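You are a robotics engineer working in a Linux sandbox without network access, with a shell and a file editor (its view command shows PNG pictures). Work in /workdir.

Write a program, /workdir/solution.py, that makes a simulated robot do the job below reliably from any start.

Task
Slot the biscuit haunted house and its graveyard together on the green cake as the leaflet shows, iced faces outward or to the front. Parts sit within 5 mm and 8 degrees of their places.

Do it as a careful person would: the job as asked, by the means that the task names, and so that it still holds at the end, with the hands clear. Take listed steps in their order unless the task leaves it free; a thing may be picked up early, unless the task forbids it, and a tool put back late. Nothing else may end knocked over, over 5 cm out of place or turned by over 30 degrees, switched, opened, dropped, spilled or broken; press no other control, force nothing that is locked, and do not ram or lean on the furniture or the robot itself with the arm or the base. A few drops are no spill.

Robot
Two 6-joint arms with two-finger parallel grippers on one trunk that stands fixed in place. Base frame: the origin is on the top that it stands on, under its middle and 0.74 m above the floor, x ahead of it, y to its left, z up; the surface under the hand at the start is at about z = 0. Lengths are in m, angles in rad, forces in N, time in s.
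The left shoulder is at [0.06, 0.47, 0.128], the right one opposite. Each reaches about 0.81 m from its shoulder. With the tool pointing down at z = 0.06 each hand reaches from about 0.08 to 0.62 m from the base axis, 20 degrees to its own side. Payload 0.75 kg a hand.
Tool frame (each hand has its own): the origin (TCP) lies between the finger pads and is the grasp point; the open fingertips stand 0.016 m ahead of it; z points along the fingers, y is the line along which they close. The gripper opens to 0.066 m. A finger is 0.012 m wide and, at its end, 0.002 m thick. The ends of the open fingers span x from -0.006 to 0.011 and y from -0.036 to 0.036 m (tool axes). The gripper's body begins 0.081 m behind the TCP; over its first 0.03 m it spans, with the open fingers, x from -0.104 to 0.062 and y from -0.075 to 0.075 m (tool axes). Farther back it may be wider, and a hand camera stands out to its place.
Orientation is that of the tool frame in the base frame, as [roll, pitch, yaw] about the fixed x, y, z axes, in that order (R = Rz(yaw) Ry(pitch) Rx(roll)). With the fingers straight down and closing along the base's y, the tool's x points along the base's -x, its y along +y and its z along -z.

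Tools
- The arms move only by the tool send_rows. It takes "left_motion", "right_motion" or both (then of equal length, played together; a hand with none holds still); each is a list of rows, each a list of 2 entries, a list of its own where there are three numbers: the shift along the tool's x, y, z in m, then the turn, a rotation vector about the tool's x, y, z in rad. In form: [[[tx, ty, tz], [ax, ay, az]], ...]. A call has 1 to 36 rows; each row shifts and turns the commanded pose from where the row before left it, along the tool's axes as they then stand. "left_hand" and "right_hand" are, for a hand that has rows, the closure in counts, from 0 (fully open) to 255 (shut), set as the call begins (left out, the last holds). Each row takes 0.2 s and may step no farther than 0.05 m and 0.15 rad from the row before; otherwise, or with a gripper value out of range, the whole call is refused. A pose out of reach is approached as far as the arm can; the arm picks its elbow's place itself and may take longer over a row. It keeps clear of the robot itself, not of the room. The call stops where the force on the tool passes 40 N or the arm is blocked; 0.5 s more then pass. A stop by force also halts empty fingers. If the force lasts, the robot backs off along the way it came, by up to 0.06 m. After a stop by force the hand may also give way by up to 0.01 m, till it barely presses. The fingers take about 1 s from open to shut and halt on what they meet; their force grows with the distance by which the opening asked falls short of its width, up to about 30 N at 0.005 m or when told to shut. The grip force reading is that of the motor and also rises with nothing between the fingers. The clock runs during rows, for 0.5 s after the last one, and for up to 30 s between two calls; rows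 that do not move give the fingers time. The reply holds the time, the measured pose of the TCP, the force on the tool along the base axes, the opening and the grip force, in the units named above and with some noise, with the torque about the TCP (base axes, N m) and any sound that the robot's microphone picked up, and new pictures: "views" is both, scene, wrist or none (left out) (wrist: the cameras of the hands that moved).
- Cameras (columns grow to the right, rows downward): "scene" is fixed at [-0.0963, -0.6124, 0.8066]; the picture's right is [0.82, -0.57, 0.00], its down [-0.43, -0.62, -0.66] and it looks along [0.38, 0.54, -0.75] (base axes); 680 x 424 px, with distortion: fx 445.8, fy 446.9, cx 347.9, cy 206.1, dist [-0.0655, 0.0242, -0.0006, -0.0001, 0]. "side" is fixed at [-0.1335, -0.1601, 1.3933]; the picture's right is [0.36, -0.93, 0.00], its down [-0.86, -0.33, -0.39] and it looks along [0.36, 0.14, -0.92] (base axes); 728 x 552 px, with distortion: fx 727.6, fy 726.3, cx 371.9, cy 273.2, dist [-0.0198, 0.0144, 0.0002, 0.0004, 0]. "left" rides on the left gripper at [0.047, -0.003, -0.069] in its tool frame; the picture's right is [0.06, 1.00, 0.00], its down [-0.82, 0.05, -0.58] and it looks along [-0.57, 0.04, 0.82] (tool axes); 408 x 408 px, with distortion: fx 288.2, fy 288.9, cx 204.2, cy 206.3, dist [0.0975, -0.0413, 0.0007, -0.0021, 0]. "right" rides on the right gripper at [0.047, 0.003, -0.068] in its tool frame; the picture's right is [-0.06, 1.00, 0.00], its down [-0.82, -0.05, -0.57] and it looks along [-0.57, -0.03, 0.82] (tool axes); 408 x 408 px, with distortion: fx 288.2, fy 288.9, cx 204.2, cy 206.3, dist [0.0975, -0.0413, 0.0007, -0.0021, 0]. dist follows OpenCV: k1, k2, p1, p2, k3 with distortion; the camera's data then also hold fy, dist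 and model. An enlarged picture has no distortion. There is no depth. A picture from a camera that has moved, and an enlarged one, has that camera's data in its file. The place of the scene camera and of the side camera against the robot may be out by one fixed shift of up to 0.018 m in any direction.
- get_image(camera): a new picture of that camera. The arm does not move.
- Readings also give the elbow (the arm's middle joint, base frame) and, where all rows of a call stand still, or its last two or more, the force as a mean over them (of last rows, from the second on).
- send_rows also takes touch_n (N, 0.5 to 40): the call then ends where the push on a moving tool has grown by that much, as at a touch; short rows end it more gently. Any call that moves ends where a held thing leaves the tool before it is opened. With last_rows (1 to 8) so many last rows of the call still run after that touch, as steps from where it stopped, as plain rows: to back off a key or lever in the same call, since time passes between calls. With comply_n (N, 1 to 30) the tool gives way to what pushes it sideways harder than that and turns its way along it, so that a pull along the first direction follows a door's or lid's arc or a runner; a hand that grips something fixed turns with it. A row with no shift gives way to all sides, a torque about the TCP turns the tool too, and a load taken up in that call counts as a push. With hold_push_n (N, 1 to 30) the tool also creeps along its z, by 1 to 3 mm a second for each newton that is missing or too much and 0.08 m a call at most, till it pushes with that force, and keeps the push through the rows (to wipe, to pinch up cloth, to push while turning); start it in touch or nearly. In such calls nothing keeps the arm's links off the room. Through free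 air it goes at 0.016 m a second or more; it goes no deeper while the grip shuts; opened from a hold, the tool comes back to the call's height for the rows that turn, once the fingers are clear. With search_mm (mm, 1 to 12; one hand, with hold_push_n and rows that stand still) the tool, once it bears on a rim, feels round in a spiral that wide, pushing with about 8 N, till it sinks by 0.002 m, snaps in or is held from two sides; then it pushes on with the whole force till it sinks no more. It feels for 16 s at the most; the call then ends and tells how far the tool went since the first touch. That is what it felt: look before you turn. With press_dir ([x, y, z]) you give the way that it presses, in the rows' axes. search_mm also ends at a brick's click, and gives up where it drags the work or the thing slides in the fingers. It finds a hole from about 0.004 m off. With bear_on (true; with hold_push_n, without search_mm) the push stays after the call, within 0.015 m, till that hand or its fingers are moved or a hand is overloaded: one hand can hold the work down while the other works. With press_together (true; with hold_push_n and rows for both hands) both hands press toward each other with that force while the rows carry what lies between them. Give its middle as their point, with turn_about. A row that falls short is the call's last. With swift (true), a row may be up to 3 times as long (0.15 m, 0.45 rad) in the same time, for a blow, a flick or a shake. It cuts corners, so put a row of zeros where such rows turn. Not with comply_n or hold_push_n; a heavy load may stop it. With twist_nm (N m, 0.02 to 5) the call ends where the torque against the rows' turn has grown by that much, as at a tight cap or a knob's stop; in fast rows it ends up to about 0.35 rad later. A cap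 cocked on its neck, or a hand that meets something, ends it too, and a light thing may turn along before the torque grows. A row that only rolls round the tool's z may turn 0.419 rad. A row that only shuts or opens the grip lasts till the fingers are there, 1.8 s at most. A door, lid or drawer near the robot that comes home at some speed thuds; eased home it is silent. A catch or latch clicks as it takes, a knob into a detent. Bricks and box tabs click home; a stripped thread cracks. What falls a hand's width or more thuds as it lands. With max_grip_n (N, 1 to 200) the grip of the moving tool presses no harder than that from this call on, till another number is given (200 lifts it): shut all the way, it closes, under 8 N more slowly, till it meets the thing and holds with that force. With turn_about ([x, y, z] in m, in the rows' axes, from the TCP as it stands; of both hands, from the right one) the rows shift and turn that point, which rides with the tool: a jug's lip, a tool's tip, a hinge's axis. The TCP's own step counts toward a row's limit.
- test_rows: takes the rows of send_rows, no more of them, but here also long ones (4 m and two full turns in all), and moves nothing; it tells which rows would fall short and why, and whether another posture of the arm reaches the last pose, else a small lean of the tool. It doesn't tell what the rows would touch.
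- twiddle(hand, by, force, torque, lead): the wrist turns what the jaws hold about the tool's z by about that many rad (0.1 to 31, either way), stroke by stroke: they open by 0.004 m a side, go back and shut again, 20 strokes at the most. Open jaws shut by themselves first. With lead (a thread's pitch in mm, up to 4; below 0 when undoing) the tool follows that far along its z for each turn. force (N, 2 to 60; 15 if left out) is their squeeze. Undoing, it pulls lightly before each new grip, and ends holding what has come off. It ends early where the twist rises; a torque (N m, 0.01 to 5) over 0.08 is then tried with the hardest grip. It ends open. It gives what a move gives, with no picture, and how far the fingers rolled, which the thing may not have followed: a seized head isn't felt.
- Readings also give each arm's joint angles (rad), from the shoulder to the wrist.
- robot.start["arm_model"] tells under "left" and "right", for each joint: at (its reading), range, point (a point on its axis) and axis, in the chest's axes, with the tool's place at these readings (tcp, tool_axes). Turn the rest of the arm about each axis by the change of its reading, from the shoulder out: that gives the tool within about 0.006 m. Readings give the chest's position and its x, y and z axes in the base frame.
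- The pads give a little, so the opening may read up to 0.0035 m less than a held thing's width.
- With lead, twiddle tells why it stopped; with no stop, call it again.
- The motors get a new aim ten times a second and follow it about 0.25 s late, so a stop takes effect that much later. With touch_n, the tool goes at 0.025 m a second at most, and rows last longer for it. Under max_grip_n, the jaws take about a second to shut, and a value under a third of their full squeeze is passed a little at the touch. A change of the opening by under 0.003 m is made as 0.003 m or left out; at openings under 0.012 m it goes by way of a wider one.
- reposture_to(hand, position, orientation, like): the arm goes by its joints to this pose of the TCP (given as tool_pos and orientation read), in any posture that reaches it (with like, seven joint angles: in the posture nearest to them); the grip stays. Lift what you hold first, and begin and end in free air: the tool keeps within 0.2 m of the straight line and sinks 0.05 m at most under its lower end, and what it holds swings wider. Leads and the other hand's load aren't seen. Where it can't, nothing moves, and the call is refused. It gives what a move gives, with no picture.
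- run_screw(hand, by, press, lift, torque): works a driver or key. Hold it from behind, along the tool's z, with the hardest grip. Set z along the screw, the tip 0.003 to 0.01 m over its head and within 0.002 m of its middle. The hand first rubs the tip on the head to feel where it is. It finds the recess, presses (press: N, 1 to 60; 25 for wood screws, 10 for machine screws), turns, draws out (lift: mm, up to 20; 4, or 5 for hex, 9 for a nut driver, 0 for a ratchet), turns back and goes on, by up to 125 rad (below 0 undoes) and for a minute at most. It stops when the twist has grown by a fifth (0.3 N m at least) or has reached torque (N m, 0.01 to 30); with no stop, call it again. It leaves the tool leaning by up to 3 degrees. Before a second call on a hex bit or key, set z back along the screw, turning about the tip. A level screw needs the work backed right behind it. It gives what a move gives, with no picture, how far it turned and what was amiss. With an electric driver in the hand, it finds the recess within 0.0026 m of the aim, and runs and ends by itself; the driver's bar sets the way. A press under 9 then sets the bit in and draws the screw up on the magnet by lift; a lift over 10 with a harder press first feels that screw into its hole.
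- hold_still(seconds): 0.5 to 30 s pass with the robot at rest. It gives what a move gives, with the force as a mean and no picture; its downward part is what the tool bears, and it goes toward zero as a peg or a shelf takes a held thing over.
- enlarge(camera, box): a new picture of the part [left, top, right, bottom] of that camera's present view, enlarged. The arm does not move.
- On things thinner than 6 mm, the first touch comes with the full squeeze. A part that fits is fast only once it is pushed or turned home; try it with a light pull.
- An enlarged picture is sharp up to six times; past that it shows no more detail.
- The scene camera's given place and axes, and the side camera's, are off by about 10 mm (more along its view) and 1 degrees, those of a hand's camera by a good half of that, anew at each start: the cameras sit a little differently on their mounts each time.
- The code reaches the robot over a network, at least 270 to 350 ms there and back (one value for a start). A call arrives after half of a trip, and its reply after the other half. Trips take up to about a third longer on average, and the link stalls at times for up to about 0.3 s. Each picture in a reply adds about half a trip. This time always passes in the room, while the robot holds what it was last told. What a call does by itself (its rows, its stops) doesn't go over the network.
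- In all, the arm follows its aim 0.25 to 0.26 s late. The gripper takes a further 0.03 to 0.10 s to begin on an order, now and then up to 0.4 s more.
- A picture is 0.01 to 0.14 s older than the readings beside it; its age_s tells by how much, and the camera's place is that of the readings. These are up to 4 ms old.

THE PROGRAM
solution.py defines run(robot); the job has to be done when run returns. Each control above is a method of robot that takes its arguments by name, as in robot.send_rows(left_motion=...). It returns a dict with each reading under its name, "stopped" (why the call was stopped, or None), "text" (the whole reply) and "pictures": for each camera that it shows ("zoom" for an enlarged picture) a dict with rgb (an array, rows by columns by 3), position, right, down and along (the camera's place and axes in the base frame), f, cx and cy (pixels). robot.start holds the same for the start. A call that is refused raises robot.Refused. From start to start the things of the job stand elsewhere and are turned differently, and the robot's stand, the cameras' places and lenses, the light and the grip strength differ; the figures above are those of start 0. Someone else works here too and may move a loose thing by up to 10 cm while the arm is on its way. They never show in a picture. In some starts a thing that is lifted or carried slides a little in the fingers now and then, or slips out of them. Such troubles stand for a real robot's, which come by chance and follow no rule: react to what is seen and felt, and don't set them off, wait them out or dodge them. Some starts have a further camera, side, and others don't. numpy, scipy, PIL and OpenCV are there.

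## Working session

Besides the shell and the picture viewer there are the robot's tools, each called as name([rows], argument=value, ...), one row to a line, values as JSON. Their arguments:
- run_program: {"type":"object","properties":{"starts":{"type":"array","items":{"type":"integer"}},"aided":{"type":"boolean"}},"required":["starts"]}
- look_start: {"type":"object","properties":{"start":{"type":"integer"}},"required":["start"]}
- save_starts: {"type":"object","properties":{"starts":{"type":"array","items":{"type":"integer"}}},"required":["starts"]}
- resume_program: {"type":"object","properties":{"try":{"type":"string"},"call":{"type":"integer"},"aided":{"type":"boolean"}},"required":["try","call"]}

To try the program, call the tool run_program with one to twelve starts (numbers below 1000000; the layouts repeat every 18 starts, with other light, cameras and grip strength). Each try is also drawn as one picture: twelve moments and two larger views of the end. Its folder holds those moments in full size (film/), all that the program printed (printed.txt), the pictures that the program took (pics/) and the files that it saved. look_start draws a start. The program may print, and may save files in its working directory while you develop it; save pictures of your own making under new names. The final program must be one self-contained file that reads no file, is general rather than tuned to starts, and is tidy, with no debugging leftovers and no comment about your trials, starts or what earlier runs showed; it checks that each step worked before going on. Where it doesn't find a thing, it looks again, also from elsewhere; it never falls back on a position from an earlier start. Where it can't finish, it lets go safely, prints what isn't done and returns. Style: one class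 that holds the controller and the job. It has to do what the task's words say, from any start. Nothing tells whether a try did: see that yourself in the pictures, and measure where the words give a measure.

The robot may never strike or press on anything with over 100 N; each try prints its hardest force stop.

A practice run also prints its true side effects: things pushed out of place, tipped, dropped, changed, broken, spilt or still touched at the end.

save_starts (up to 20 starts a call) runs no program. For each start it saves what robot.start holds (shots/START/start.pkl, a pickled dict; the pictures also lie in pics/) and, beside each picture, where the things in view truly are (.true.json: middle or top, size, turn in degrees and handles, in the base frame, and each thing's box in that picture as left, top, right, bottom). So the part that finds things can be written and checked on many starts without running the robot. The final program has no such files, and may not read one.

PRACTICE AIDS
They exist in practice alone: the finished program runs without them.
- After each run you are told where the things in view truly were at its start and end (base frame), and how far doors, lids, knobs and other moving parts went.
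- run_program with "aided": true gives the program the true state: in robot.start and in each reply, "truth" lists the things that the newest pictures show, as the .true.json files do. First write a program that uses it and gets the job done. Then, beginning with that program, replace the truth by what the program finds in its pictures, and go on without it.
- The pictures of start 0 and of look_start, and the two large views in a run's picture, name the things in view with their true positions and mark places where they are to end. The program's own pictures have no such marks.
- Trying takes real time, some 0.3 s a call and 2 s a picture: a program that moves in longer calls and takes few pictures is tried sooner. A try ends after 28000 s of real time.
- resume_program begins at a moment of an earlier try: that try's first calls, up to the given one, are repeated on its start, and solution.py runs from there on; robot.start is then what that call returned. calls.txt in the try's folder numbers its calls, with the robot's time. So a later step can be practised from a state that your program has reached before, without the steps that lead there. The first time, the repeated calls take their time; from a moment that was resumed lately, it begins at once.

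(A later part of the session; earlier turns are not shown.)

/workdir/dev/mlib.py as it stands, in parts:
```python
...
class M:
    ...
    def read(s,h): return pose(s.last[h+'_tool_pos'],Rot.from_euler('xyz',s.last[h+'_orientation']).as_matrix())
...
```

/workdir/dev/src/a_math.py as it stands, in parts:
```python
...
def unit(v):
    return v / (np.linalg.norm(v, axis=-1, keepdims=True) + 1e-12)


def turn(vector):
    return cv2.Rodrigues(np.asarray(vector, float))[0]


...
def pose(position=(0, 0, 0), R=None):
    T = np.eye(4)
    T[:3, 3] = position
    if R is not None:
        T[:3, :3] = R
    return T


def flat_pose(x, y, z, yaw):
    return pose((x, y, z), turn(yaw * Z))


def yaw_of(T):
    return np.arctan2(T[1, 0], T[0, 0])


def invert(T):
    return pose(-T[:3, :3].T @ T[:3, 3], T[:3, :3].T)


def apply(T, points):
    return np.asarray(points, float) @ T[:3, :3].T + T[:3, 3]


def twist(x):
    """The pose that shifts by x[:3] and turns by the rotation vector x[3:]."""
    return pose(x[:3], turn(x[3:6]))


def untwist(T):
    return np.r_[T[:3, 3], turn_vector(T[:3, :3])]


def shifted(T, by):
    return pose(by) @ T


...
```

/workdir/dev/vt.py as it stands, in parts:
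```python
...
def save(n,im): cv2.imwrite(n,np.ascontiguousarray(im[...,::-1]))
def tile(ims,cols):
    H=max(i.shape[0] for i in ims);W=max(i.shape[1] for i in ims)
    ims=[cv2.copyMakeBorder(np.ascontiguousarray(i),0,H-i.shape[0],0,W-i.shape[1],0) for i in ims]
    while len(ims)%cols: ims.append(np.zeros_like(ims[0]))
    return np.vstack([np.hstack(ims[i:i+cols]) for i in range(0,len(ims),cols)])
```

View /tmp/a.png

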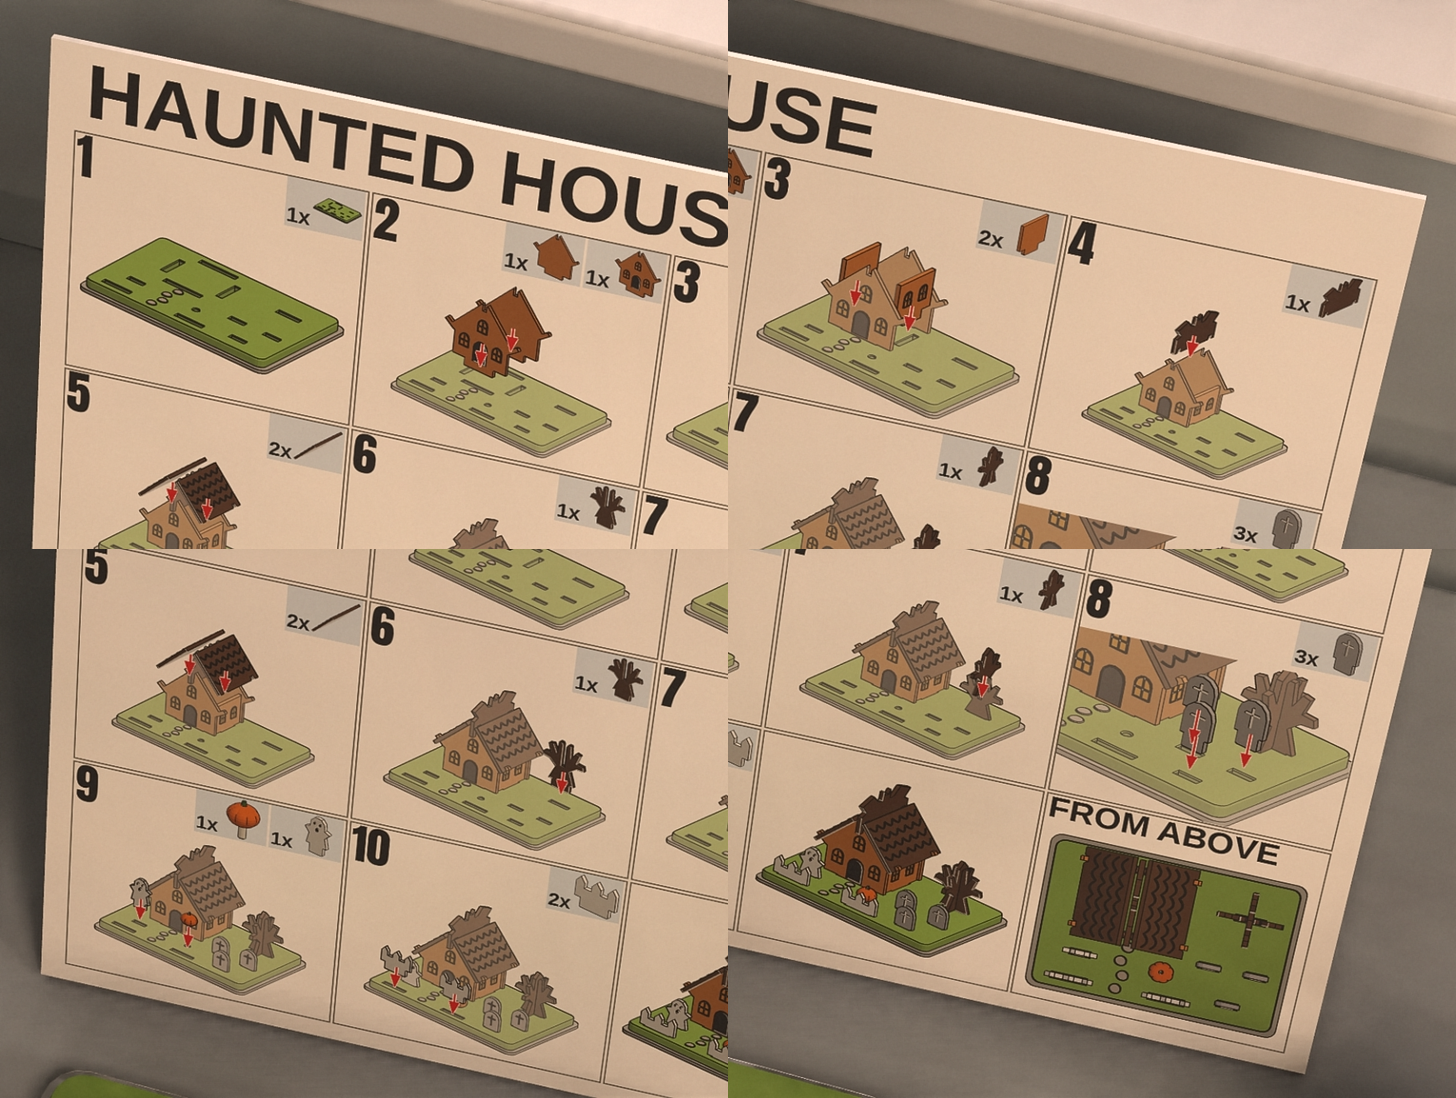

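View /tmp/b.png

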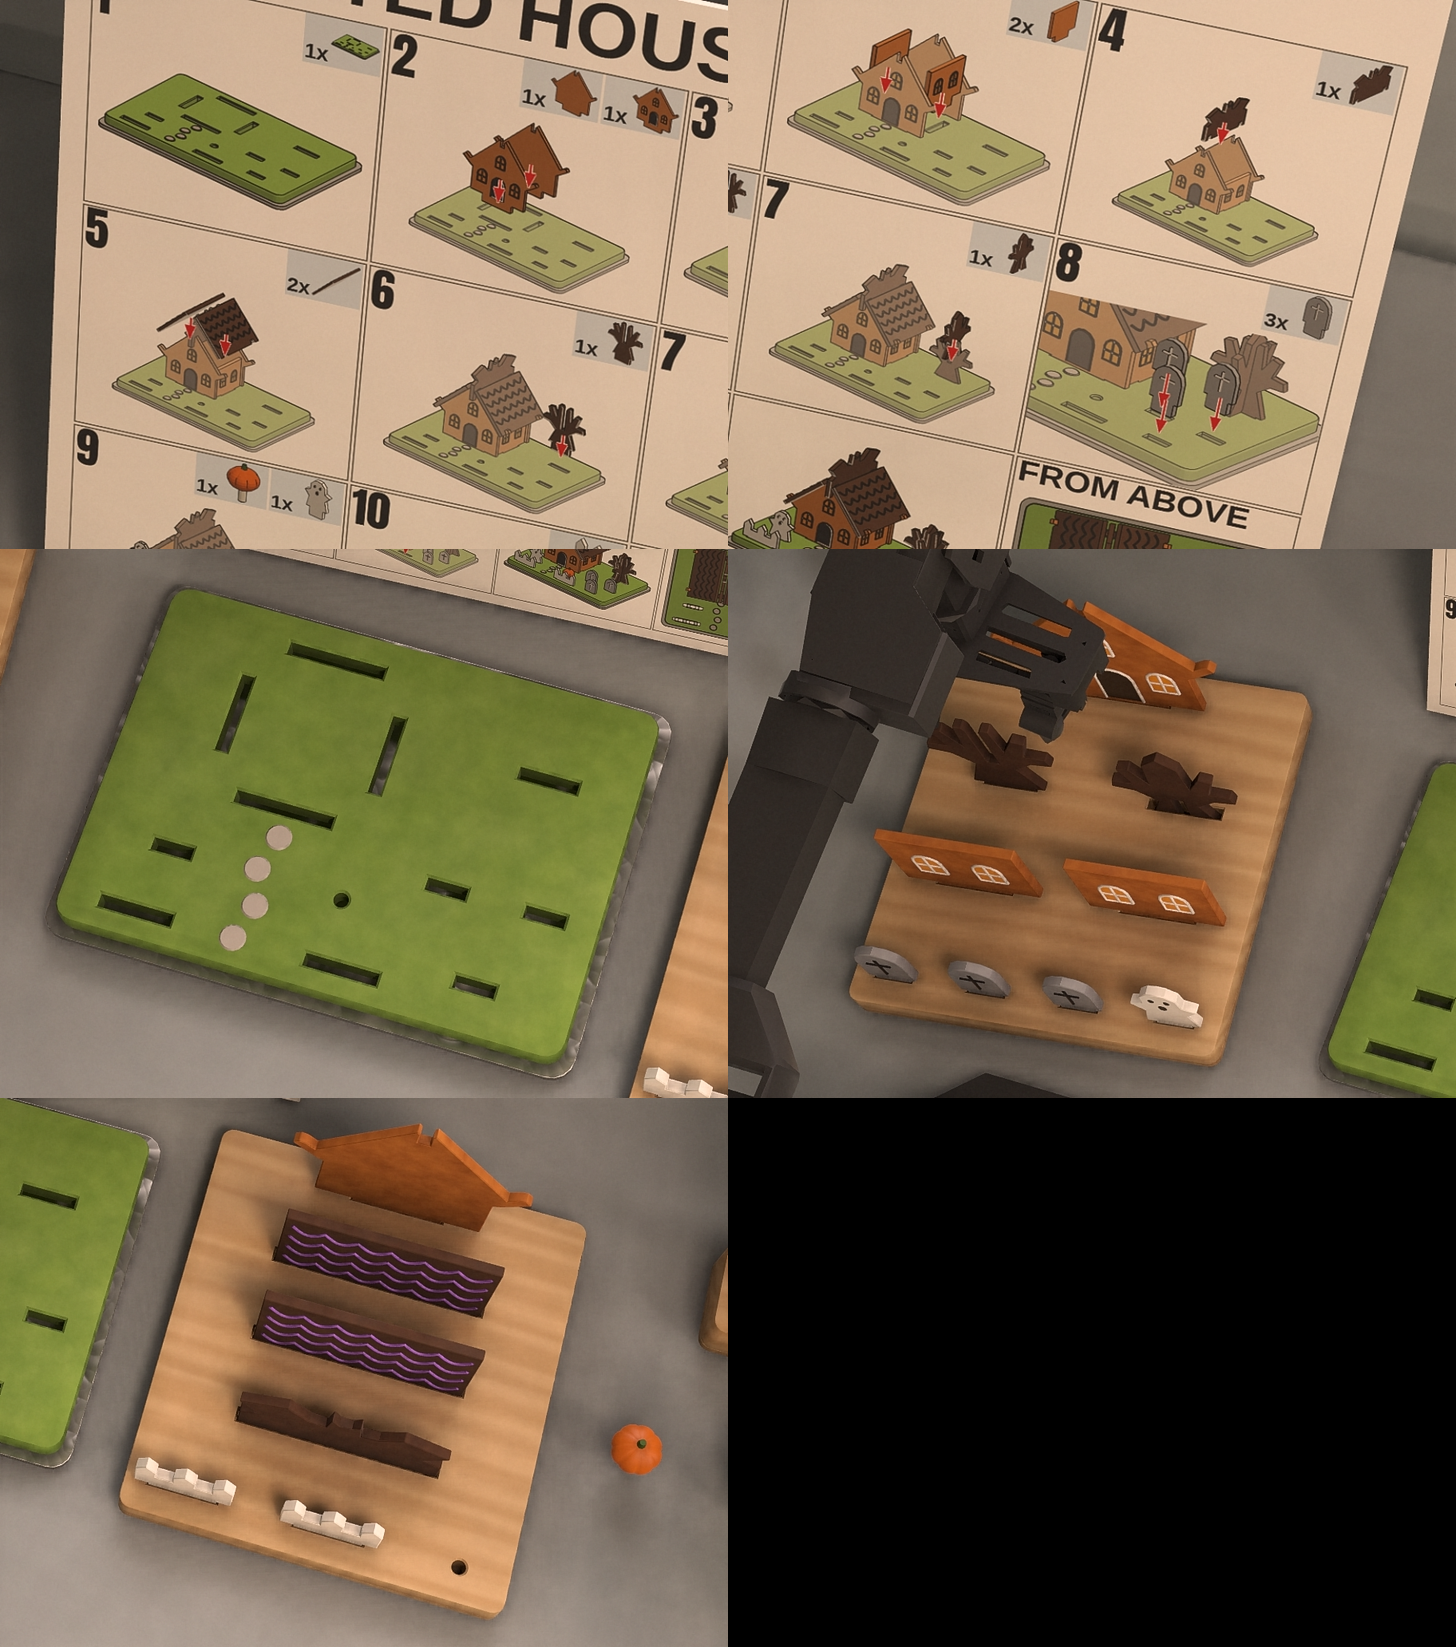

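```bash
cd /workdir/dev; python -c "
import json,glob,numpy as np,pickle
names=set()
for s in range(18):
    T={}
    for f in glob.glob(f'../shots/{s}/pics/*.true.json'):
        for t in json.load(open(f))['things']: T[(t['name'],tuple(t['centre']))]=t
    st=pickle.load(open(f'../shots/{s}/start.pkl','rb'))
    o=[]
    for (n,c),t in T.items():
        if any(k in n for k in('front','plain')) or not any(k in n for k in('biscuit','ginger')): o.append(f\"{n[-12:]} {c[0]:.3f},{c[1]:.3f} y{t['yaw']:.0f}\")
    p=st['pictures']['scene']
    print(s,'|'.join(sorted(o)),'cam',np.round(p['position'],2),round(p['f']),p['rgb'].shape[:2],'side' in st['pictures'],st['left_tool_pos'][:2],st['right_tool_pos'][:2])
"; grep -i -n "leaflet\|cake" ../runs/003_start13/printed.txt | head -c 600
```

```text
0  house front 0.432,0.345 y-91|rbread gable 0.450,-0.320 y-90|ugar pumpkin 0.304,-0.503 y-19 cam [-0.1  -0.61  0.81] 446 (424, 680) True [0.3781, 0.2417] [0.3342, -0.1181]
1  house front 0.426,0.370 y-98|rbread gable 0.515,-0.307 y-91|ugar pumpkin 0.179,-0.164 y-27 cam [-0.23 -0.83  0.91] 542 (424, 680) True [0.3422, 0.2412] [0.344, -0.0822]
2  house front 0.415,0.509 y-95|rbread gable 0.341,-0.196 y-87|ugar pumpkin 0.552,-0.148 y56 cam [-0.49 -1.26  1.57] 542 (424, 680) True [0.3001, 0.3332] [0.2903, 0.0026]
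3  house front 0.394,0.354 y-104|rbread gable 0.472,-0.300 y-87|ugar pumpkin 0.015,-0.194 y-13 cam [0.61 0.5  0.92] 462 (424, 680) True [0.3049, 0.1809] [0.2785, -0.0814]
4  house front 0.440,0.359 y-90|rbread gable 0.450,-0.270 y-90|ugar pumpkin 0.225,-0.460 y39 cam [-0.06 -0.86  1.06] 483 (424, 680) True [0.3126, 0.167] [0.3454, -0.0775]
5  house front 0.469,0.375 y-86|rbread gable 0.431,-0.323 y-87|ugar pumpkin 0.562,-0.306 y15 cam [ 0.63 -0.55  0.78] 366 (424, 680) True [0.3228, 0.1459] [0.3418, -0.0919]
6  house front 0.426,0.371 y-89|rbread gable 0.450,-0.270 y-90|ugar pumpkin 0.252,-0.434 y173 cam [ 0.25 -0.56  0.89] 337 (424, 680) True [0.2852, 0.2104] [0.3464, -0.0729]
7  house front 0.427,0.371 y-84|rbread gable 0.515,-0.356 y-91|ugar pumpkin 0.052,-0.099 y41 cam [-0.11 -0.66  0.71] 542 (424, 680) True [0.3264, 0.1378] [0.33, -0.1289]
8  house front 0.442,0.475 y-93|rbread gable 0.382,-0.164 y-76|ugar pumpkin 0.241,-0.376 y147 cam [-0.26 -0.78  1.04] 542 (424, 680) True [0.3078, 0.3439] [0.396, -0.4702]
9  house front 0.449,0.362 y-92|rbread gable 0.402,-0.390 y-112|ugar pumpkin 0.164,-0.022 y-71 cam [-0.18 -0.96  0.85] 542 (424, 680) True [0.3732, 0.19] [0.334, -0.118]
10  house front 0.430,0.385 y-81|rbread gable 0.474,-0.350 y-87|ugar pumpkin 0.097,-0.108 y-31 cam [-0.81 -1.44  1.38] 542 (424, 680) True [0.3222, 0.1478] [0.3451, -0.0796]
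11  house front 0.441,0.385 y-88|rbread gable 0.442,-0.262 y-93|ugar pumpkin 0.081,-0.192 y-122 cam [-0.06 -0.63  1.12] 538 (424, 680) True [0.2861, 0.209] [0.2889, -0.0284]
12  house front 0.411,0.385 y-96|rbread gable 0.431,-0.300 y-82|ugar pumpkin 0.050,-0.143 y106 cam [ 0.05 -0.57  0.79] 424 (424, 680) True [0.363, 0.208] [0.2847, -0.0543]
13  house front 0.435,0.523 y-83|rbread gable 0.450,-0.170 y-90|ugar pumpkin 0.332,-0.349 y-36 cam [-0.   -0.5   0.92] 441 (424, 680) True [0.3163, 0.4835] [0.3958, -0.4698]
14  house front 0.424,0.461 y-89|rbread gable 0.388,-0.229 y-91|ugar pumpkin 0.553,-0.242 y-162 cam [-0.22 -1.24  1.19] 542 (424, 680) True [0.3339, 0.3072] [0.3956, -0.4696]
15  house front 0.407,0.485 y-87|rbread gable 0.462,-0.208 y-92|ugar pumpkin 0.069,-0.161 y105 cam [-0.09 -0.46  0.92] 442 (424, 680) True [0.3606, 0.3997] [0.3959, -0.4701]
16  house front 0.433,0.497 y-92|rbread gable 0.431,-0.166 y-93|ugar pumpkin 0.319,-0.308 y38 cam [ 0.63 -0.28  0.93] 378 (424, 680) True [0.2699, 0.3622] [0.2899, 0.0035]
17  house front 0.470,0.365 y-87|rbread gable 0.437,-0.376 y-95|ugar pumpkin 0.133,-0.326 y157 cam [-0.39 -0.71  1.01] 542 (424, 680) True [0.3242, 0.1423] [0.3318, -0.1228]
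```

```bash
cd /workdir/dev; python -c "
from vt import *
ims=[cv2.resize(cv2.imread(f'../shots/{i}/pics/000_scene.png')[...,::-1],(510,318),interpolation=cv2.INTER_AREA) for i in range(1,13)]
save('/tmp/a.png',tile(ims,3))
"
```

```text
(no output)
```

View /tmp/a.png

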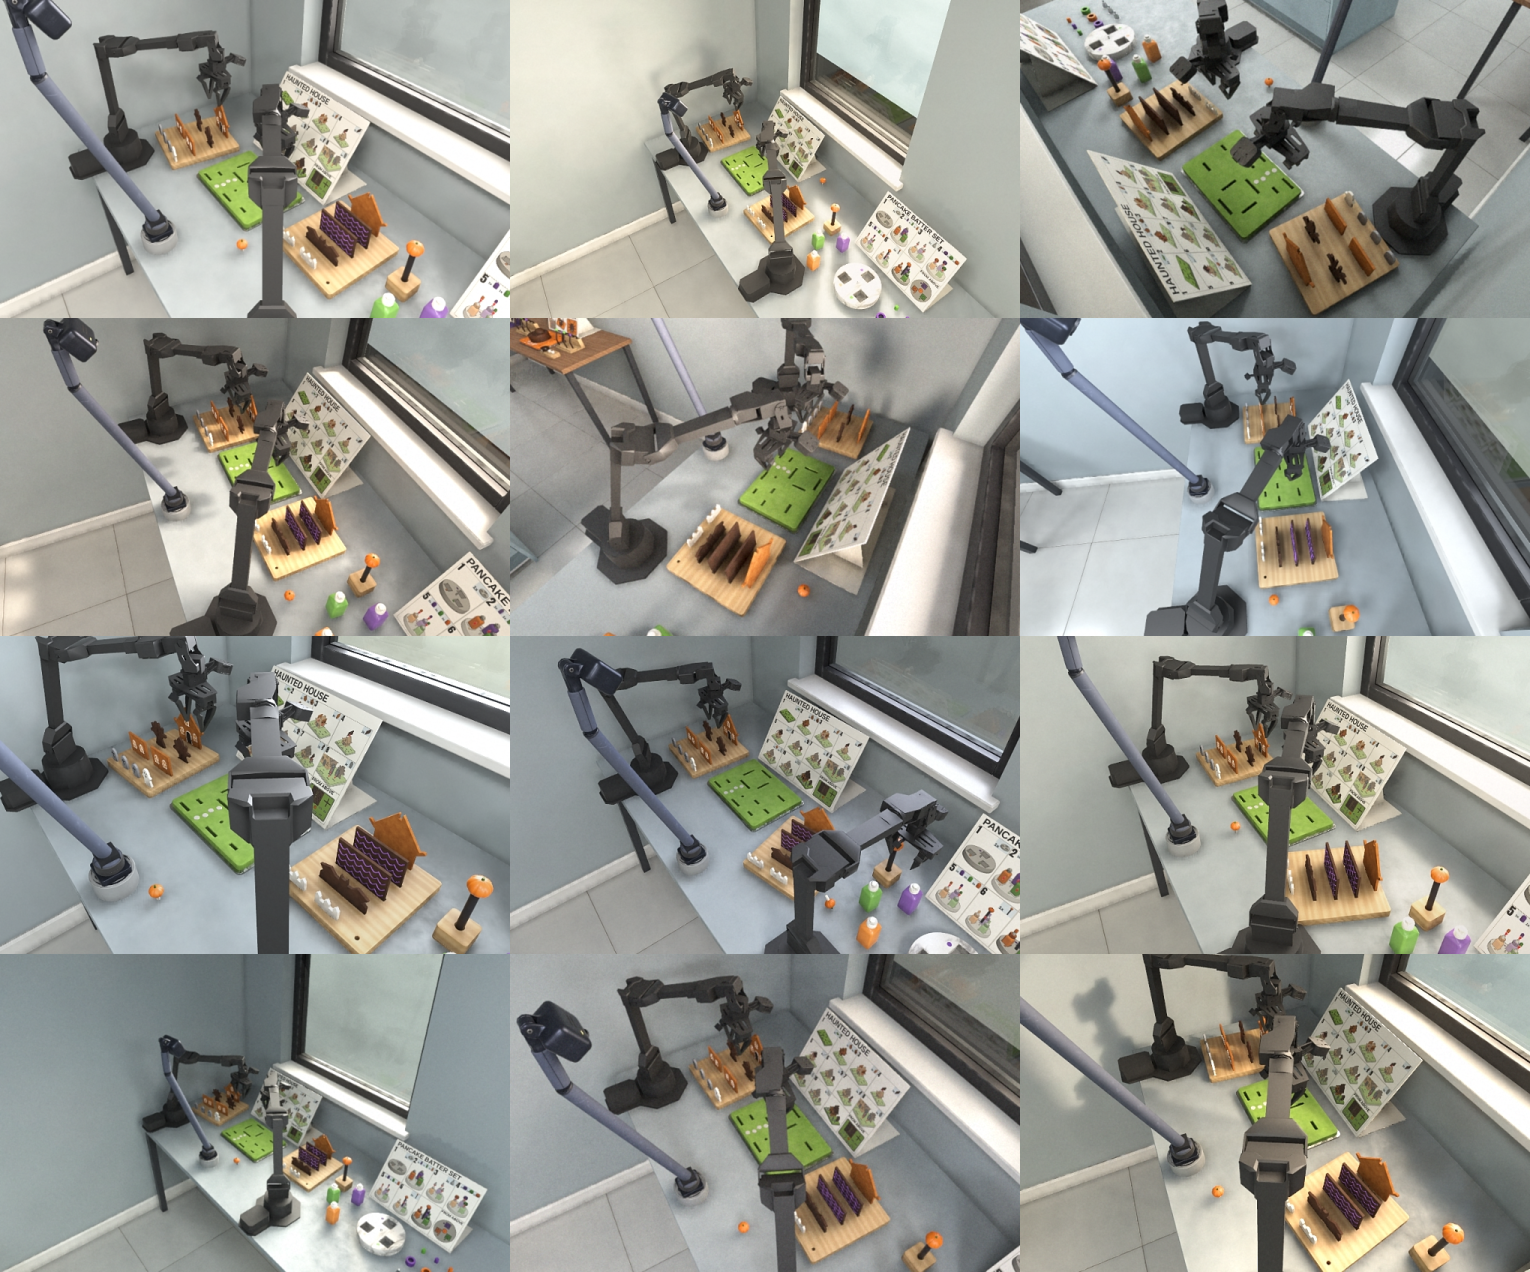

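```bash
cd /workdir/dev/src; cat > 0_head.py <<'EOF'
"""Builds the biscuit haunted house and its graveyard on the green cake."""
import math
from types import SimpleNamespace as Record

import cv2
import numpy as np
from scipy.spatial.transform import Rotation

MM = 0.001
DEG = math.pi / 180
EOF
cat > b_shapes.py <<'EOF'


# ---------------------------------------------------------------- shapes
# Every thing is a prism: an outline in its own x-y plane, given a thickness along its z.

def rectangle(x0, x1, y0, y1, radius=0.0):
    """An anticlockwise outline, with round corners if a radius is given."""
    if not radius:
        return np.array([(x0, y0), (x1, y0), (x1, y1), (x0, y1)], float)
    centres = rectangle(x0 + radius, x1 - radius, y0 + radius, y1 - radius)
    angles = (np.arange(4)[:, None] + 2 + np.linspace(0, 1, 6)) * math.pi / 2
    return (centres[:, None] + radius * np.stack([np.cos(angles), np.sin(angles)], -1)).reshape(-1, 2)


def circle(x, y, radius, corners=16):
    angles = np.arange(corners) * 2 * math.pi / corners
    return np.c_[x + radius * np.cos(angles), y + radius * np.sin(angles)]


def along(outline, spacing):
    """Points spread along the sides of an outline, and the direction of each."""
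    points, ways = [], []
    for a, b in zip(outline, np.roll(outline, -1, axis=0)):
        count = max(1, round(np.linalg.norm(b - a) / spacing))
        points += [a + (b - a) * (k + 0.5) / count for k in range(count)]
        ways += [unit(b - a)] * count
    return np.array(points), np.array(ways)


def rim(outline, z, facing, spacing=4.0, bevel=0.0, crease=1.0):
    """Edge samples round an outline (mm) at the height z. Each row holds the point, the edge's
    direction, the normals of the two faces that meet there, and how plainly the edge shows
    when both faces are seen."""
    points, ways = along(outline, spacing)
    count = len(points)
    side = np.c_[ways[:, 1], -ways[:, 0], np.zeros(count)]
    face = unit(facing * Z + bevel * side)
    return np.c_[points * MM, np.full(count, z * MM), ways, np.zeros(count), side, face,
                 np.full(count, crease)]


def prism(outline, low, high, edges=None, cell=1.0):
    """A shape from an outline and its reach along z, all in mm."""
    corner = outline.min(axis=0) - 24
    size = np.ceil((outline.max(axis=0) + 24 - corner) / cell).astype(int)
    solid = np.zeros(size[::-1], np.uint8)
    cv2.fillPoly(solid, [np.round((outline - corner) / cell * 16).astype(np.int32)], 1, shift=4)
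    outside = cv2.distanceTransform(1 - solid, cv2.DIST_L2, cv2.DIST_MASK_PRECISE)
    inside = cv2.distanceTransform(solid, cv2.DIST_L2, cv2.DIST_MASK_PRECISE)
    box = np.array([[*outline.min(axis=0), low], [*outline.max(axis=0), high]]) * MM
    return Record(outline=outline * MM, box=box, edges=edges, corner=corner * MM, cell=cell * MM,
                  field=(outside - np.maximum(inside - 1, 0)) * cell * MM)


def block(x0, x1, y0, y1, z0, z1):
    return prism(rectangle(x0, x1, y0, y1), z0, z1, cell=max(1.0, max(x1 - x0, y1 - y0) / 300))


def from_outline(shape, points):
    """Signed distance of points from the outline, in the shape's x-y plane."""
    rows, columns = shape.field.shape
    u, v = [(points[..., k] - shape.corner[k]) / shape.cell for k in (0, 1)]
    column, row = np.clip(u, 0, columns - 1), np.clip(v, 0, rows - 1)
    near = shape.field[(row + 0.5).astype(int), (column + 0.5).astype(int)]
    beyond = np.hypot(u - column, v - row) * shape.cell
    return np.where(beyond > 0, np.hypot(near, beyond), near)


def distance(shape, T, points):
    """Signed distance of points from a shape that stands at the pose T."""
    local = (points - T[:3, 3]) @ T[:3, :3]
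    flat = from_outline(shape, local)
    deep = np.maximum(shape.box[0, 2] - local[..., 2], local[..., 2] - shape.box[1, 2])
    return np.where((flat > 0) & (deep > 0), np.hypot(flat, deep), np.maximum(flat, deep))


def hidden(solids, eye, points, grow=0.0):
    """Which points lie behind one of the (shape, pose) pairs, seen from the eye."""
    result = np.zeros(len(points), bool)
    for shape, T in solids:
        start = (points - T[:3, 3]) @ T[:3, :3]
        ray = (eye - points) @ T[:3, :3] + 1e-12
        a, b = (shape.box[0] - grow - start) / ray, (shape.box[1] + grow - start) / ray
        enter = np.maximum(np.minimum(a, b).max(axis=1), 0)
        leave = np.minimum(np.maximum(a, b).min(axis=1), 1)
        hit = np.flatnonzero((leave > enter) & ~result)
        if len(hit):
            t = enter[hit, None] + (leave - enter)[hit, None] * np.linspace(0, 1, 14)
            inside = from_outline(shape, start[hit, None] + t[..., None] * ray[hit, None])
            result[hit] = inside.min(axis=1) < grow
    return result
EOF
cat > c_vision.py <<'EOF'


# ---------------------------------------------------------------- pictures

def make_view(picture, camera=None):
    """A picture with its lens, and the camera's pose (the one given with it, if none is known)."""
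    if camera is None:
        u, _, v = np.linalg.svd(np.array([picture["right"], picture["down"], picture["along"]]).T)
        camera = pose(picture["position"], u @ v)
    return Record(rgb=np.asarray(picture["rgb"], np.float32), pose=camera,
                  focal=np.array([picture["f"], picture.get("fy", picture["f"])]),
                  centre=np.array([picture["cx"], picture["cy"]]) - 0.5,
                  dist=np.array(picture.get("dist", np.zeros(5)), float))


def project(view, points):
    local = (points - view.pose[:3, 3]) @ view.pose[:3, :3]
    depth = np.maximum(local[..., 2], 1e-3)
    x, y = local[..., 0] / depth, local[..., 1] / depth
    if view.dist.any():
        k1, k2, p1, p2 = view.dist[:4]
        r2 = np.minimum(x * x + y * y, 1.5)
        radial = 1 + r2 * (k1 + k2 * r2)
        x, y = (x * radial + 2 * p1 * x * y + p2 * (r2 + 2 * x * x),
                y * radial + 2 * p2 * x * y + p1 * (r2 + 2 * y * y))
    return np.stack([x, y], -1) * view.focal + view.centre


def rays(view, pixels):
    """The directions in which the camera sees these pixels."""
    K = np.array([[view.focal[0], 0, view.centre[0]], [0, view.focal[1], view.centre[1]], [0, 0, 1]])
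    flat = cv2.undistortPoints(np.array(pixels, float).reshape(-1, 1, 2), K, view.dist)[:, 0]
    return unit(np.c_[flat, np.ones(len(flat))] @ view.pose[:3, :3].T)


def in_picture(view, pixels, border=3):
    return ((pixels > border) & (pixels < np.array(view.rgb.shape[1::-1]) - 1 - border)).all(axis=-1)


def sample(image, pixels, border=cv2.BORDER_REPLICATE):
    """The image's values at a two-dimensional array of pixel places."""
    return cv2.remap(image, pixels.astype(np.float32), None, cv2.INTER_LINEAR, borderMode=border)


def greenness(rgb):
    return (rgb[..., 1] - 0.25 * rgb[..., 0] - 0.75 * rgb[..., 2]) / (rgb.sum(axis=-1) / 3 + 30) \
        - 1.5 * np.maximum(rgb[..., 0] - rgb[..., 1], 0) / (rgb.sum(axis=-1) / 3 + 30)


def from_above(view, image, height, cell=4 * MM):
    """The image laid on the level plane at this height; rows run along x, columns along y."""
    x, y = np.meshgrid(np.arange(*TABLE_X, cell), np.arange(*TABLE_Y, cell), indexing="ij")
    ground = np.stack([x, y, np.full_like(x, height)], -1)
    return sample(image, project(view, ground), cv2.BORDER_CONSTANT), ground


def match_slab(mask, ground, shape, yaws):
    """The level pose at which a slab's top best covers the mask, with a bare band round it."""
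    cell = ground[1, 0, 0] - ground[0, 0, 0]
    half = int(np.linalg.norm(shape.outline, axis=1).max() / cell) + 8
    steps = np.arange(-half, half + 1) * cell
    around = np.stack([*np.meshgrid(steps, steps, indexing="ij"), np.zeros((len(steps),) * 2)], -1)
    best = (-np.inf, None)
    for yaw in yaws:
        edge = from_outline(shape, around @ turn(yaw * Z))
        stencil = ((edge < 0) - 1.0 * ((edge > 4 * MM) & (edge < 20 * MM))) / (edge < 0).sum()
        score = cv2.filter2D(mask, -1, stencil.astype(np.float32), borderType=cv2.BORDER_CONSTANT)
        spot = np.unravel_index(score.argmax(), score.shape)
        if score[spot] > best[0]:
            best = (score[spot], flat_pose(*ground[spot], yaw))
    return best


# ---------------------------------------------------------------- fitting edges

def visible_edges(view, shape, T, solids=(), vague=()):
    """The shape's edge samples that the camera should see: points, directions, weights.
    Solids hide what is behind them, vague ones with a margin."""
    edges, eye = shape.edges, view.pose[:3, 3]
    sight = unit(apply(invert(T), eye) - edges[:, :3])
    one, other = (edges[:, 6:9] * sight).sum(axis=1), (edges[:, 9:12] * sight).sum(axis=1)
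    weight = np.where(np.minimum(one, other) < 0, edges[:, 13], edges[:, 12])
    points = apply(T, edges[:, :3])
    keep = (np.maximum(one, other) > 0.05) & (weight > 0) & in_picture(view, project(view, points))
    keep &= abs((edges[:, 3:6] * sight).sum(axis=1)) < 0.97
    keep[keep] = ~(hidden(solids, eye, points[keep], -0.7 * MM) | hidden(vague, eye, points[keep], 3 * MM))
    return edges[keep, :3], edges[keep, 3:6], weight[keep]


def edge_normals(view, points, ways):
    """Where edge samples fall in the picture, and the normal of each there."""
    pixels = project(view, points)
    tangent = unit(project(view, points + 1e-4 * ways) - pixels)
    return pixels, np.c_[-tangent[:, 1], tangent[:, 0]]


def tones(view):
    """The picture on a scale where a step counts alike in light and in shade."""
    if not hasattr(view, "tones"):
        light = np.log(view.rgb + 25)
        grey = light.mean(axis=2, keepdims=True)
        view.tones = (0.6 * grey + 1.6 * (light - grey)).astype(np.float32)
    return view.tones


def edge_maps(view, blur, image=None):
    """For each of eight directions, how clearly an edge with that normal passes each pixel."""
    image = cv2.GaussianBlur(tones(view) if image is None else image, (0, 0), 0.9)
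    image = image.reshape(*image.shape[:2], -1)
    gx, gy = [cv2.Sobel(image, cv2.CV_32F, 1 - k, k, scale=1 / 8).reshape(image.shape) for k in (0, 1)]
    xx, xy, yy = (gx * gx).sum(axis=2), (gx * gy).sum(axis=2), (gy * gy).sum(axis=2)
    total = xx + yy + 1e-9
    maps = []
    for angle in np.arange(8) * math.pi / 8:
        c, s = math.cos(angle), math.sin(angle)
        share = (c * c * xx + 2 * c * s * xy + s * s * yy) / total
        maps.append(cv2.GaussianBlur(share ** 4 * total / (total + 0.03 ** 2), (0, 0), blur))
    return np.array(maps)


def search(view, maps, edges, poses, shifts):
    """The best of all poses, each moved by all shifts, for a set of edge samples: score, pose."""
    every = max(1, len(edges[0]) // 140)
    points, ways, weight = [a[::every] for a in edges]
    best = (-1.0, poses[0])
    for T in poses:
        placed = apply(T, points)
        _, normal = edge_normals(view, placed, ways @ T[:3, :3].T)
        bins = np.round(np.arctan2(normal[:, 1], normal[:, 0]) * 8 / math.pi).astype(int) % 8
        pixels = project(view, placed + shifts[:, None])
        inside = in_picture(view, pixels, 0)
        pixels = (pixels * inside[..., None] + 0.5).astype(int)
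        score = (maps[bins, pixels[..., 1], pixels[..., 0]] * inside) @ weight / weight.sum()
        if score.max() > best[0]:
            best = (score.max(), shifted(T, shifts[score.argmax()]))
    return best


def grid(*spans):
    """All sums of one multiple of each step; a span is (step vector, multiples either way)."""
    points = np.zeros((1, 3))
    for step, count in spans:
        points = (points[:, None] + np.arange(-count, count + 1)[:, None] * step).reshape(-1, 3)
    return points


def nearest_edges(view, pixels, normal, reach):
    """How far along each normal the picture's edge lies (pixels), and how strong it is."""
    steps = np.arange(-reach - 1.5, reach + 1.51, 0.5)
    tangent = normal[:, ::-1] * (1, -1)
    line = pixels[:, None] + steps[:, None] * normal[:, None]
    profile = sum(sample(tones(view), line + k * tangent[:, None]) for k in (-1, 0, 1)) / 3
    slope = np.linalg.norm(profile[:, 2:] - profile[:, :-2], axis=2)
    before, here, after = slope[:, :-2], slope[:, 1:-1], slope[:, 2:]
    steps = steps[2:-2]
    peaks = (here >= before) & (here >= after)
    pick = np.argmax(peaks * here / (here + 0.1) * np.exp(-0.5 * (steps / reach) ** 2), axis=1)
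    a, b, c, found = [v[np.arange(len(pick)), pick] for v in (before, here, after, peaks)]
    return steps[pick] + 0.25 * (a - c) / np.minimum(a - 2 * b + c, -1e-9) * found, b * found


def refine(sights, T, spread, reaches=(5, 4, 3, 2, 2), prior=None):
    """Moves a shape's pose till its edges lie on those of the pictures. A sight is (view, edge
    samples); spread is how far the pose may be from the prior, along and about its own axes.
    Gives the pose, the share of the edges found, and the information about the pose."""
    prior = T if prior is None else prior
    stiffness = np.diag(1 / np.asarray(spread, float) ** 2)
    sights = [(view, edges) for view, edges in sights if len(edges[0]) >= 4]
    if not sights:
        return Record(pose=T, support=0.0, count=0, information=np.zeros((6, 6)))
    for reach in reaches:
        rows = []
        for view, (points, ways, weight) in sights:
            pixels, normal = edge_normals(view, apply(T, points), ways @ T[:3, :3].T)
            offset, strength = nearest_edges(view, pixels, normal, reach)
            slopes = [((project(view, apply(T @ twist(1e-5 * e), points)) - pixels) * normal).sum(axis=1)
                      for e in np.eye(6)]
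            clear = strength ** 2 / (strength ** 2 + 0.03 ** 2) * in_picture(view, pixels)
            rows.append(np.c_[np.array(slopes).T / 1e-5, offset, weight, clear])
        J, offset, weight, clear = np.split(np.vstack(rows), [6, 7, 8], axis=1)
        offset, weight, clear = offset[:, 0], weight[:, 0], clear[:, 0]
        drift, step = untwist(invert(prior) @ T), np.zeros(6)
        for scale in (reach / 2, reach / 3, reach / 4, reach / 4):
            trust = weight * clear / (1 + ((offset - J @ step) / scale) ** 2) ** 2
            information = J.T @ (trust[:, None] * J) / EDGE_NOISE ** 2
            pull = J.T @ (trust * offset) / EDGE_NOISE ** 2 - stiffness @ drift
            step = np.linalg.solve(information + stiffness, pull)
        T = T @ twist(step)
    support = weight @ (clear * (abs(offset - J @ step) < 1.0)) / weight.sum()
    return Record(pose=T, support=support, count=len(weight), information=information)
EOF
python - <<'EOF'
import re
s=open('/workdir/dev/src/b_shapes.py').read()
s=s.replace('''def rim(outline, z, facing, spacing=4.0, bevel=0.0, crease=1.0):
    """Edge samples round an outline (mm) at the height z. Each row holds the point, the edge's
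    direction, the normals of the two faces that meet there, and how plainly the edge shows
    when both faces are seen."""
    points, ways = along(outline, spacing)
    count = len(points)
    side = np.c_[ways[:, 1], -ways[:, 0], np.zeros(count)]
    face = unit(facing * Z + bevel * side)
    return np.c_[points * MM, np.full(count, z * MM), ways, np.zeros(count), side, face,
                 np.full(count, crease)]
''','''def rim(outline, z, slopes, spacing=4.0, crease=1.0, contour=1.0):
    """Edge samples round an outline (mm) at the height z. Each row holds the point, the edge's
    direction, the normals of the two faces that meet there (slopes: degrees from z outward),
    and how plainly the edge shows as a crease between them and as a contour."""
    points, ways = along(outline, spacing)
    one = np.ones(len(points))
    outward = np.c_[ways[:, 1], -ways[:, 0], 0 * one]
    normals = [math.cos(a * DEG) * Z + math.sin(a * DEG) * outward for a in slopes]
    return np.c_[points * MM, z * MM * one, ways, 0 * one, *normals, crease * one, contour * one]
''')
open('/workdir/dev/src/b_shapes.py','w').write(s)
EOF
cat > d_kit.py <<'EOF'


# ---------------------------------------------------------------- the kit (mm)

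EDGE_NOISE = 0.6
TABLE_X, TABLE_Y = (-0.1, 0.75), (-0.75, 0.75)
CAKE_TOP = 0.021

# The cake's frame lies on its top, in the middle of the house: x to the back, y to the left.
SLOTS = [(50, 0, 8, 60.7), (-50, 0, 8, 60.7), (0, 48, 50.7, 8), (0, -48, 50.7, 8),
         (12, -145, 8, 36.5), (-70, -107, 8, 24.5), (-70, -167, 8, 24.5), (-122, -140, 8, 24.5),
         (-92, 55, 8, 24.5), (-134, 63, 8, 44.6), (-134, -63, 8, 44.6)]
PEG_HOLE = (-94, -50)


def cake_shape():
    outline = rectangle(-150.5, 70.5, -199.5, 109.7, 12)
    edges = [rim(outline, 0, (0, 90), 12, crease=0.3)]
    for x, y, deep, wide in SLOTS:
        for z, wider, slopes, crease in ((-1.5, 0, (45, 90), 1.0), (0, 1.5, (0, 45), 0.0)):
            a, b = deep / 2 + wider, wide / 2 + wider
            edges.append(rim(rectangle(x - a, x + a, y - b, y + b)[::-1], z, slopes, crease=crease))
    edges.append(rim(circle(*PEG_HOLE, 4.3, 10)[::-1], -1.5, (45, 90)))
    for k in range(4):
        edges.append(rim(circle(-68 - 22 * k, 3 if k % 2 else -3, 7.6, 12), 0.5, (0, 90)))
    return prism(outline, -1000 * CAKE_TOP, 0, np.vstack(edges))


CAKE = cake_shape()
CAKE_MIDDLE = np.array([-0.04, -0.045, 0.0])
EOF
cd ..; cat > lib.py <<'EOF'
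"""loads the program's sections for offline work"""
import glob,os
_d=os.path.dirname(os.path.abspath(__file__))
for _f in sorted(glob.glob(_d+'/src/*.py')): exec(compile(open(_f).read(),_f,'exec'))
import pickle,json,sys,time
np.set_printoptions(precision=2,suppress=True,linewidth=170)
def save(n,im): cv2.imwrite(n,np.ascontiguousarray(np.clip(im,0,255).astype(np.uint8)[...,::-1] if im.ndim==3 else np.clip(im,0,255).astype(np.uint8)))
def tile(ims,cols):
    ims=[np.clip(i,0,255).astype(np.uint8) for i in ims];ims=[np.dstack([i]*3) if i.ndim==2 else i for i in ims]
    H=max(i.shape[0] for i in ims);W=max(i.shape[1] for i in ims)
    ims=[cv2.copyMakeBorder(np.ascontiguousarray(i),0,H-i.shape[0],0,W-i.shape[1],0) for i in ims]
    while len(ims)%cols: ims.append(np.zeros_like(ims[0]))
    return np.vstack([np.hstack(ims[i:i+cols]) for i in range(0,len(ims),cols)])
def draw(view,P,k=1,col=(255,0,255),im=None,r=10):
    if im is None: im=cv2.resize(np.clip(view.rgb,0,255).astype(np.uint8),None,fx=k,fy=k,interpolation=cv2.INTER_CUBIC)
    if len(P):
      for u in project(view,np.asarray(P)):
        if np.abs(u).max()<3000: cv2.circle(im,(int(((u[0]+.5)*k-.5)*16),int(((u[1]+.5)*k-.5)*16)),r,col,-1,cv2.LINE_AA,4)
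    return im
def label(im,t,y=12): cv2.putText(im,str(t),(3,y),0,.42,(0,0,0),3);cv2.putText(im,str(t),(3,y),0,.42,(255,255,0),1);return im
def rectify(view,T,ur,vr,res=.25,g=10,z=0):
    """picture on the plane z of the frame T (mm)"""
    u=np.arange(ur[0],ur[1],res);v=np.arange(vr[1],vr[0],-res)
    P=np.stack([*np.meshgrid(u,v),np.full((len(v),len(u)),float(z))],-1)*MM
    im=np.clip(cv2.remap(view.rgb,project(view,apply(T,P)).astype(np.float32),None,cv2.INTER_CUBIC),0,255).astype(np.uint8)
    if g:
        ov=im.copy()
        for k in np.arange(np.ceil(ur[0]/g),ur[1]/g):
            x=int(round((k*g-ur[0])/res));cv2.line(ov,(x,0),(x,len(v)),(0,255,255) if k%5 else (255,255,0),1)
        for k in np.arange(np.ceil(vr[0]/g),vr[1]/g):
            y=int(round((vr[1]-k*g)/res));cv2.line(ov,(0,y),(len(u),y),(0,255,255) if k%5 else (255,255,0),1)
        im=cv2.addWeighted(im,.75,ov,.25,0)
        for k in np.arange(np.ceil(ur[0]/g),ur[1]/g): cv2.putText(im,str(int(k*g)),(int((k*g-ur[0])/res)-8,10),0,.33,(255,255,255),1)
        for k in np.arange(np.ceil(vr[0]/g),vr[1]/g): cv2.putText(im,str(int(k*g)),(0,int((vr[1]-k*g)/res)+4),0,.33,(255,255,255),1)
    return im
EOF
cat > /tmp/t.py <<'EOF'
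import sys;sys.path.insert(0,'/workdir/dev')
from lib import *
ims=[]
for s in range(18):
    st=pickle.load(open(f'/workdir/shots/{s}/start.pkl','rb'));o=[]
    for c in('scene','side'):
        if c not in st['pictures']: continue
        v=make_view(st['pictures'][c]);t=time.time()
        m,g=from_above(v,(greenness(v.rgb)>.25).astype(np.float32),CAKE_TOP)
        sc,T=match_slab(m,g,CAKE,np.arange(-30,31,3)*DEG)
        o.append(f'{c} {sc:.2f} {T[:2,3]*1e3} {yaw_of(T)/DEG:.0f}')
        if c=='scene': ims.append(m*255)
    print(s,*o,round(time.time()-t,2))
save('/tmp/a.png',tile(ims,4))
EOF
python /tmp/t.py
```

```text
0 scene 0.56 [364.  42.] -3 side 0.92 [380.  34.] 0 0.14
1 scene 0.58 [356.  86.] 0 side 0.92 [348.  98.] 0 0.14
2 scene 0.82 [256. 158.] 0 side 0.74 [340. 186.] 0 0.13
3 scene 0.88 [404.  74.] 0 side 0.82 [356.  62.] 0 0.13
4 scene 0.46 [348.  94.] 3 side 0.80 [384.  90.] 0 0.14
5 scene 0.96 [396.  38.] 0 side 0.89 [364.  66.] 0 0.13
6 scene 0.53 [360.  54.] 0 side 0.92 [368. 106.] 0 0.13
7 scene 0.47 [356.  26.] 3 side 0.88 [356.  70.] 0 0.13
8 scene 0.98 [388. 190.] 0 side 0.98 [376. 198.] 0 0.13
9 scene 0.49 [388.  22.] 0 side 0.89 [392.  54.] 0 0.13
10 scene 0.89 [284.  18.] 0 side 0.64 [324.  50.] 0 0.13
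11 scene 0.60 [380.  86.] 0 side 0.94 [360. 110.] 0 0.13
12 scene 0.45 [380.  62.] 0 side 0.77 [384.  94.] 0 0.13
13 scene 0.98 [364. 206.] 0 side 0.98 [384. 194.] 0 0.13
14 scene 0.72 [300. 130.] 0 side 0.98 [320. 150.] 0 0.13
15 scene 0.96 [376. 218.] 0 side 0.98 [380. 198.] 0 0.15
16 scene 0.94 [380. 202.] 0 side 0.60 [372. 206.] 0 0.14
17 scene 0.96 [340.  34.] -3 side 0.71 [320.  62.] 0 0.13
```

```bash
cd /workdir/dev; cat runs 2>/dev/null; cat ../runs/003_start13/pics/001_zoom.json; echo; cat ../runs/003_start13/pics/000_side.json; echo; python -c "
import pickle
st=pickle.load(open('../shots/0/start.pkl','rb'))
print([k for k in st]); print(st['text'][:1500])
"; grep -n "max_grip\|_hand" ../runs/*/solution.py | head
```

```text
{"position": [-0.1261, -0.0891, 1.4385], "right": [0.2783, -0.9605, 0.0], "down": [-0.8887, -0.2575, -0.3793], "along": [0.3644, 0.1056, -0.9253], "f": 4389.8, "cx": 648.6, "cy": 1126.2, "age_s": 0.104}
{"position": [-0.1261, -0.0891, 1.4385], "right": [0.2783, -0.9605, 0.0], "down": [-0.8887, -0.2575, -0.3793], "along": [0.3644, 0.1056, -0.9253], "f": 724.7, "cx": 371.9, "cy": 273.2, "fy": 723.5, "dist": [-0.0198, 0.0144, 0.0002, 0.0004, 0], "model": "radial", "age_s": 0.058}
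['stopped', 'text', 'time', 'left_tool_pos', 'left_orientation', 'left_force', 'left_ft_torque', 'left_finger_gap', 'left_grasp_force', 'left_joint angles', 'left_elbow', 'right_tool_pos', 'right_orientation', 'right_force', 'right_ft_torque', 'right_finger_gap', 'right_grasp_force', 'right_joint angles', 'right_elbow', 'chest position', 'chest axes', 'pictures', 'arm_model']
time: 0.0
left_tool_pos: [0.3781, 0.2417, 0.2156]
left_orientation: [3.135, -0.01, 3.14]
left_force: [-0.1, 0.6, -0.3]
left_ft_torque: [0.05, 0.0, -0.02]
left_finger_gap: 0.0659
left_grasp_force: 0.1
left_joint angles: [0.623, 0.115, 0.0, 1.468, 0.0, 1.571, 0.621]
left_elbow: [0.136, 0.4149, 0.419]
right_tool_pos: [0.3342, -0.1181, 0.2155]
right_orientation: [-3.131, -0.007, 3.142]
right_force: [1.3, -0.5, 0.3]
right_ft_torque: [-0.03, 0.0, 0.0]
right_finger_gap: 0.0659
right_grasp_force: 0.1
right_joint angles: [0.909, 0.314, 0.0, 1.189, 0.0, 1.651, 0.908]
right_elbow: [0.152, -0.3519, 0.395]
chest position: [-0.0, 0.0, 0.1282]
chest axes: [[1.0, 0.0, 0.0], [0.0, 1.0, 0.0], [0.0, 0.0, 1.0]]
```

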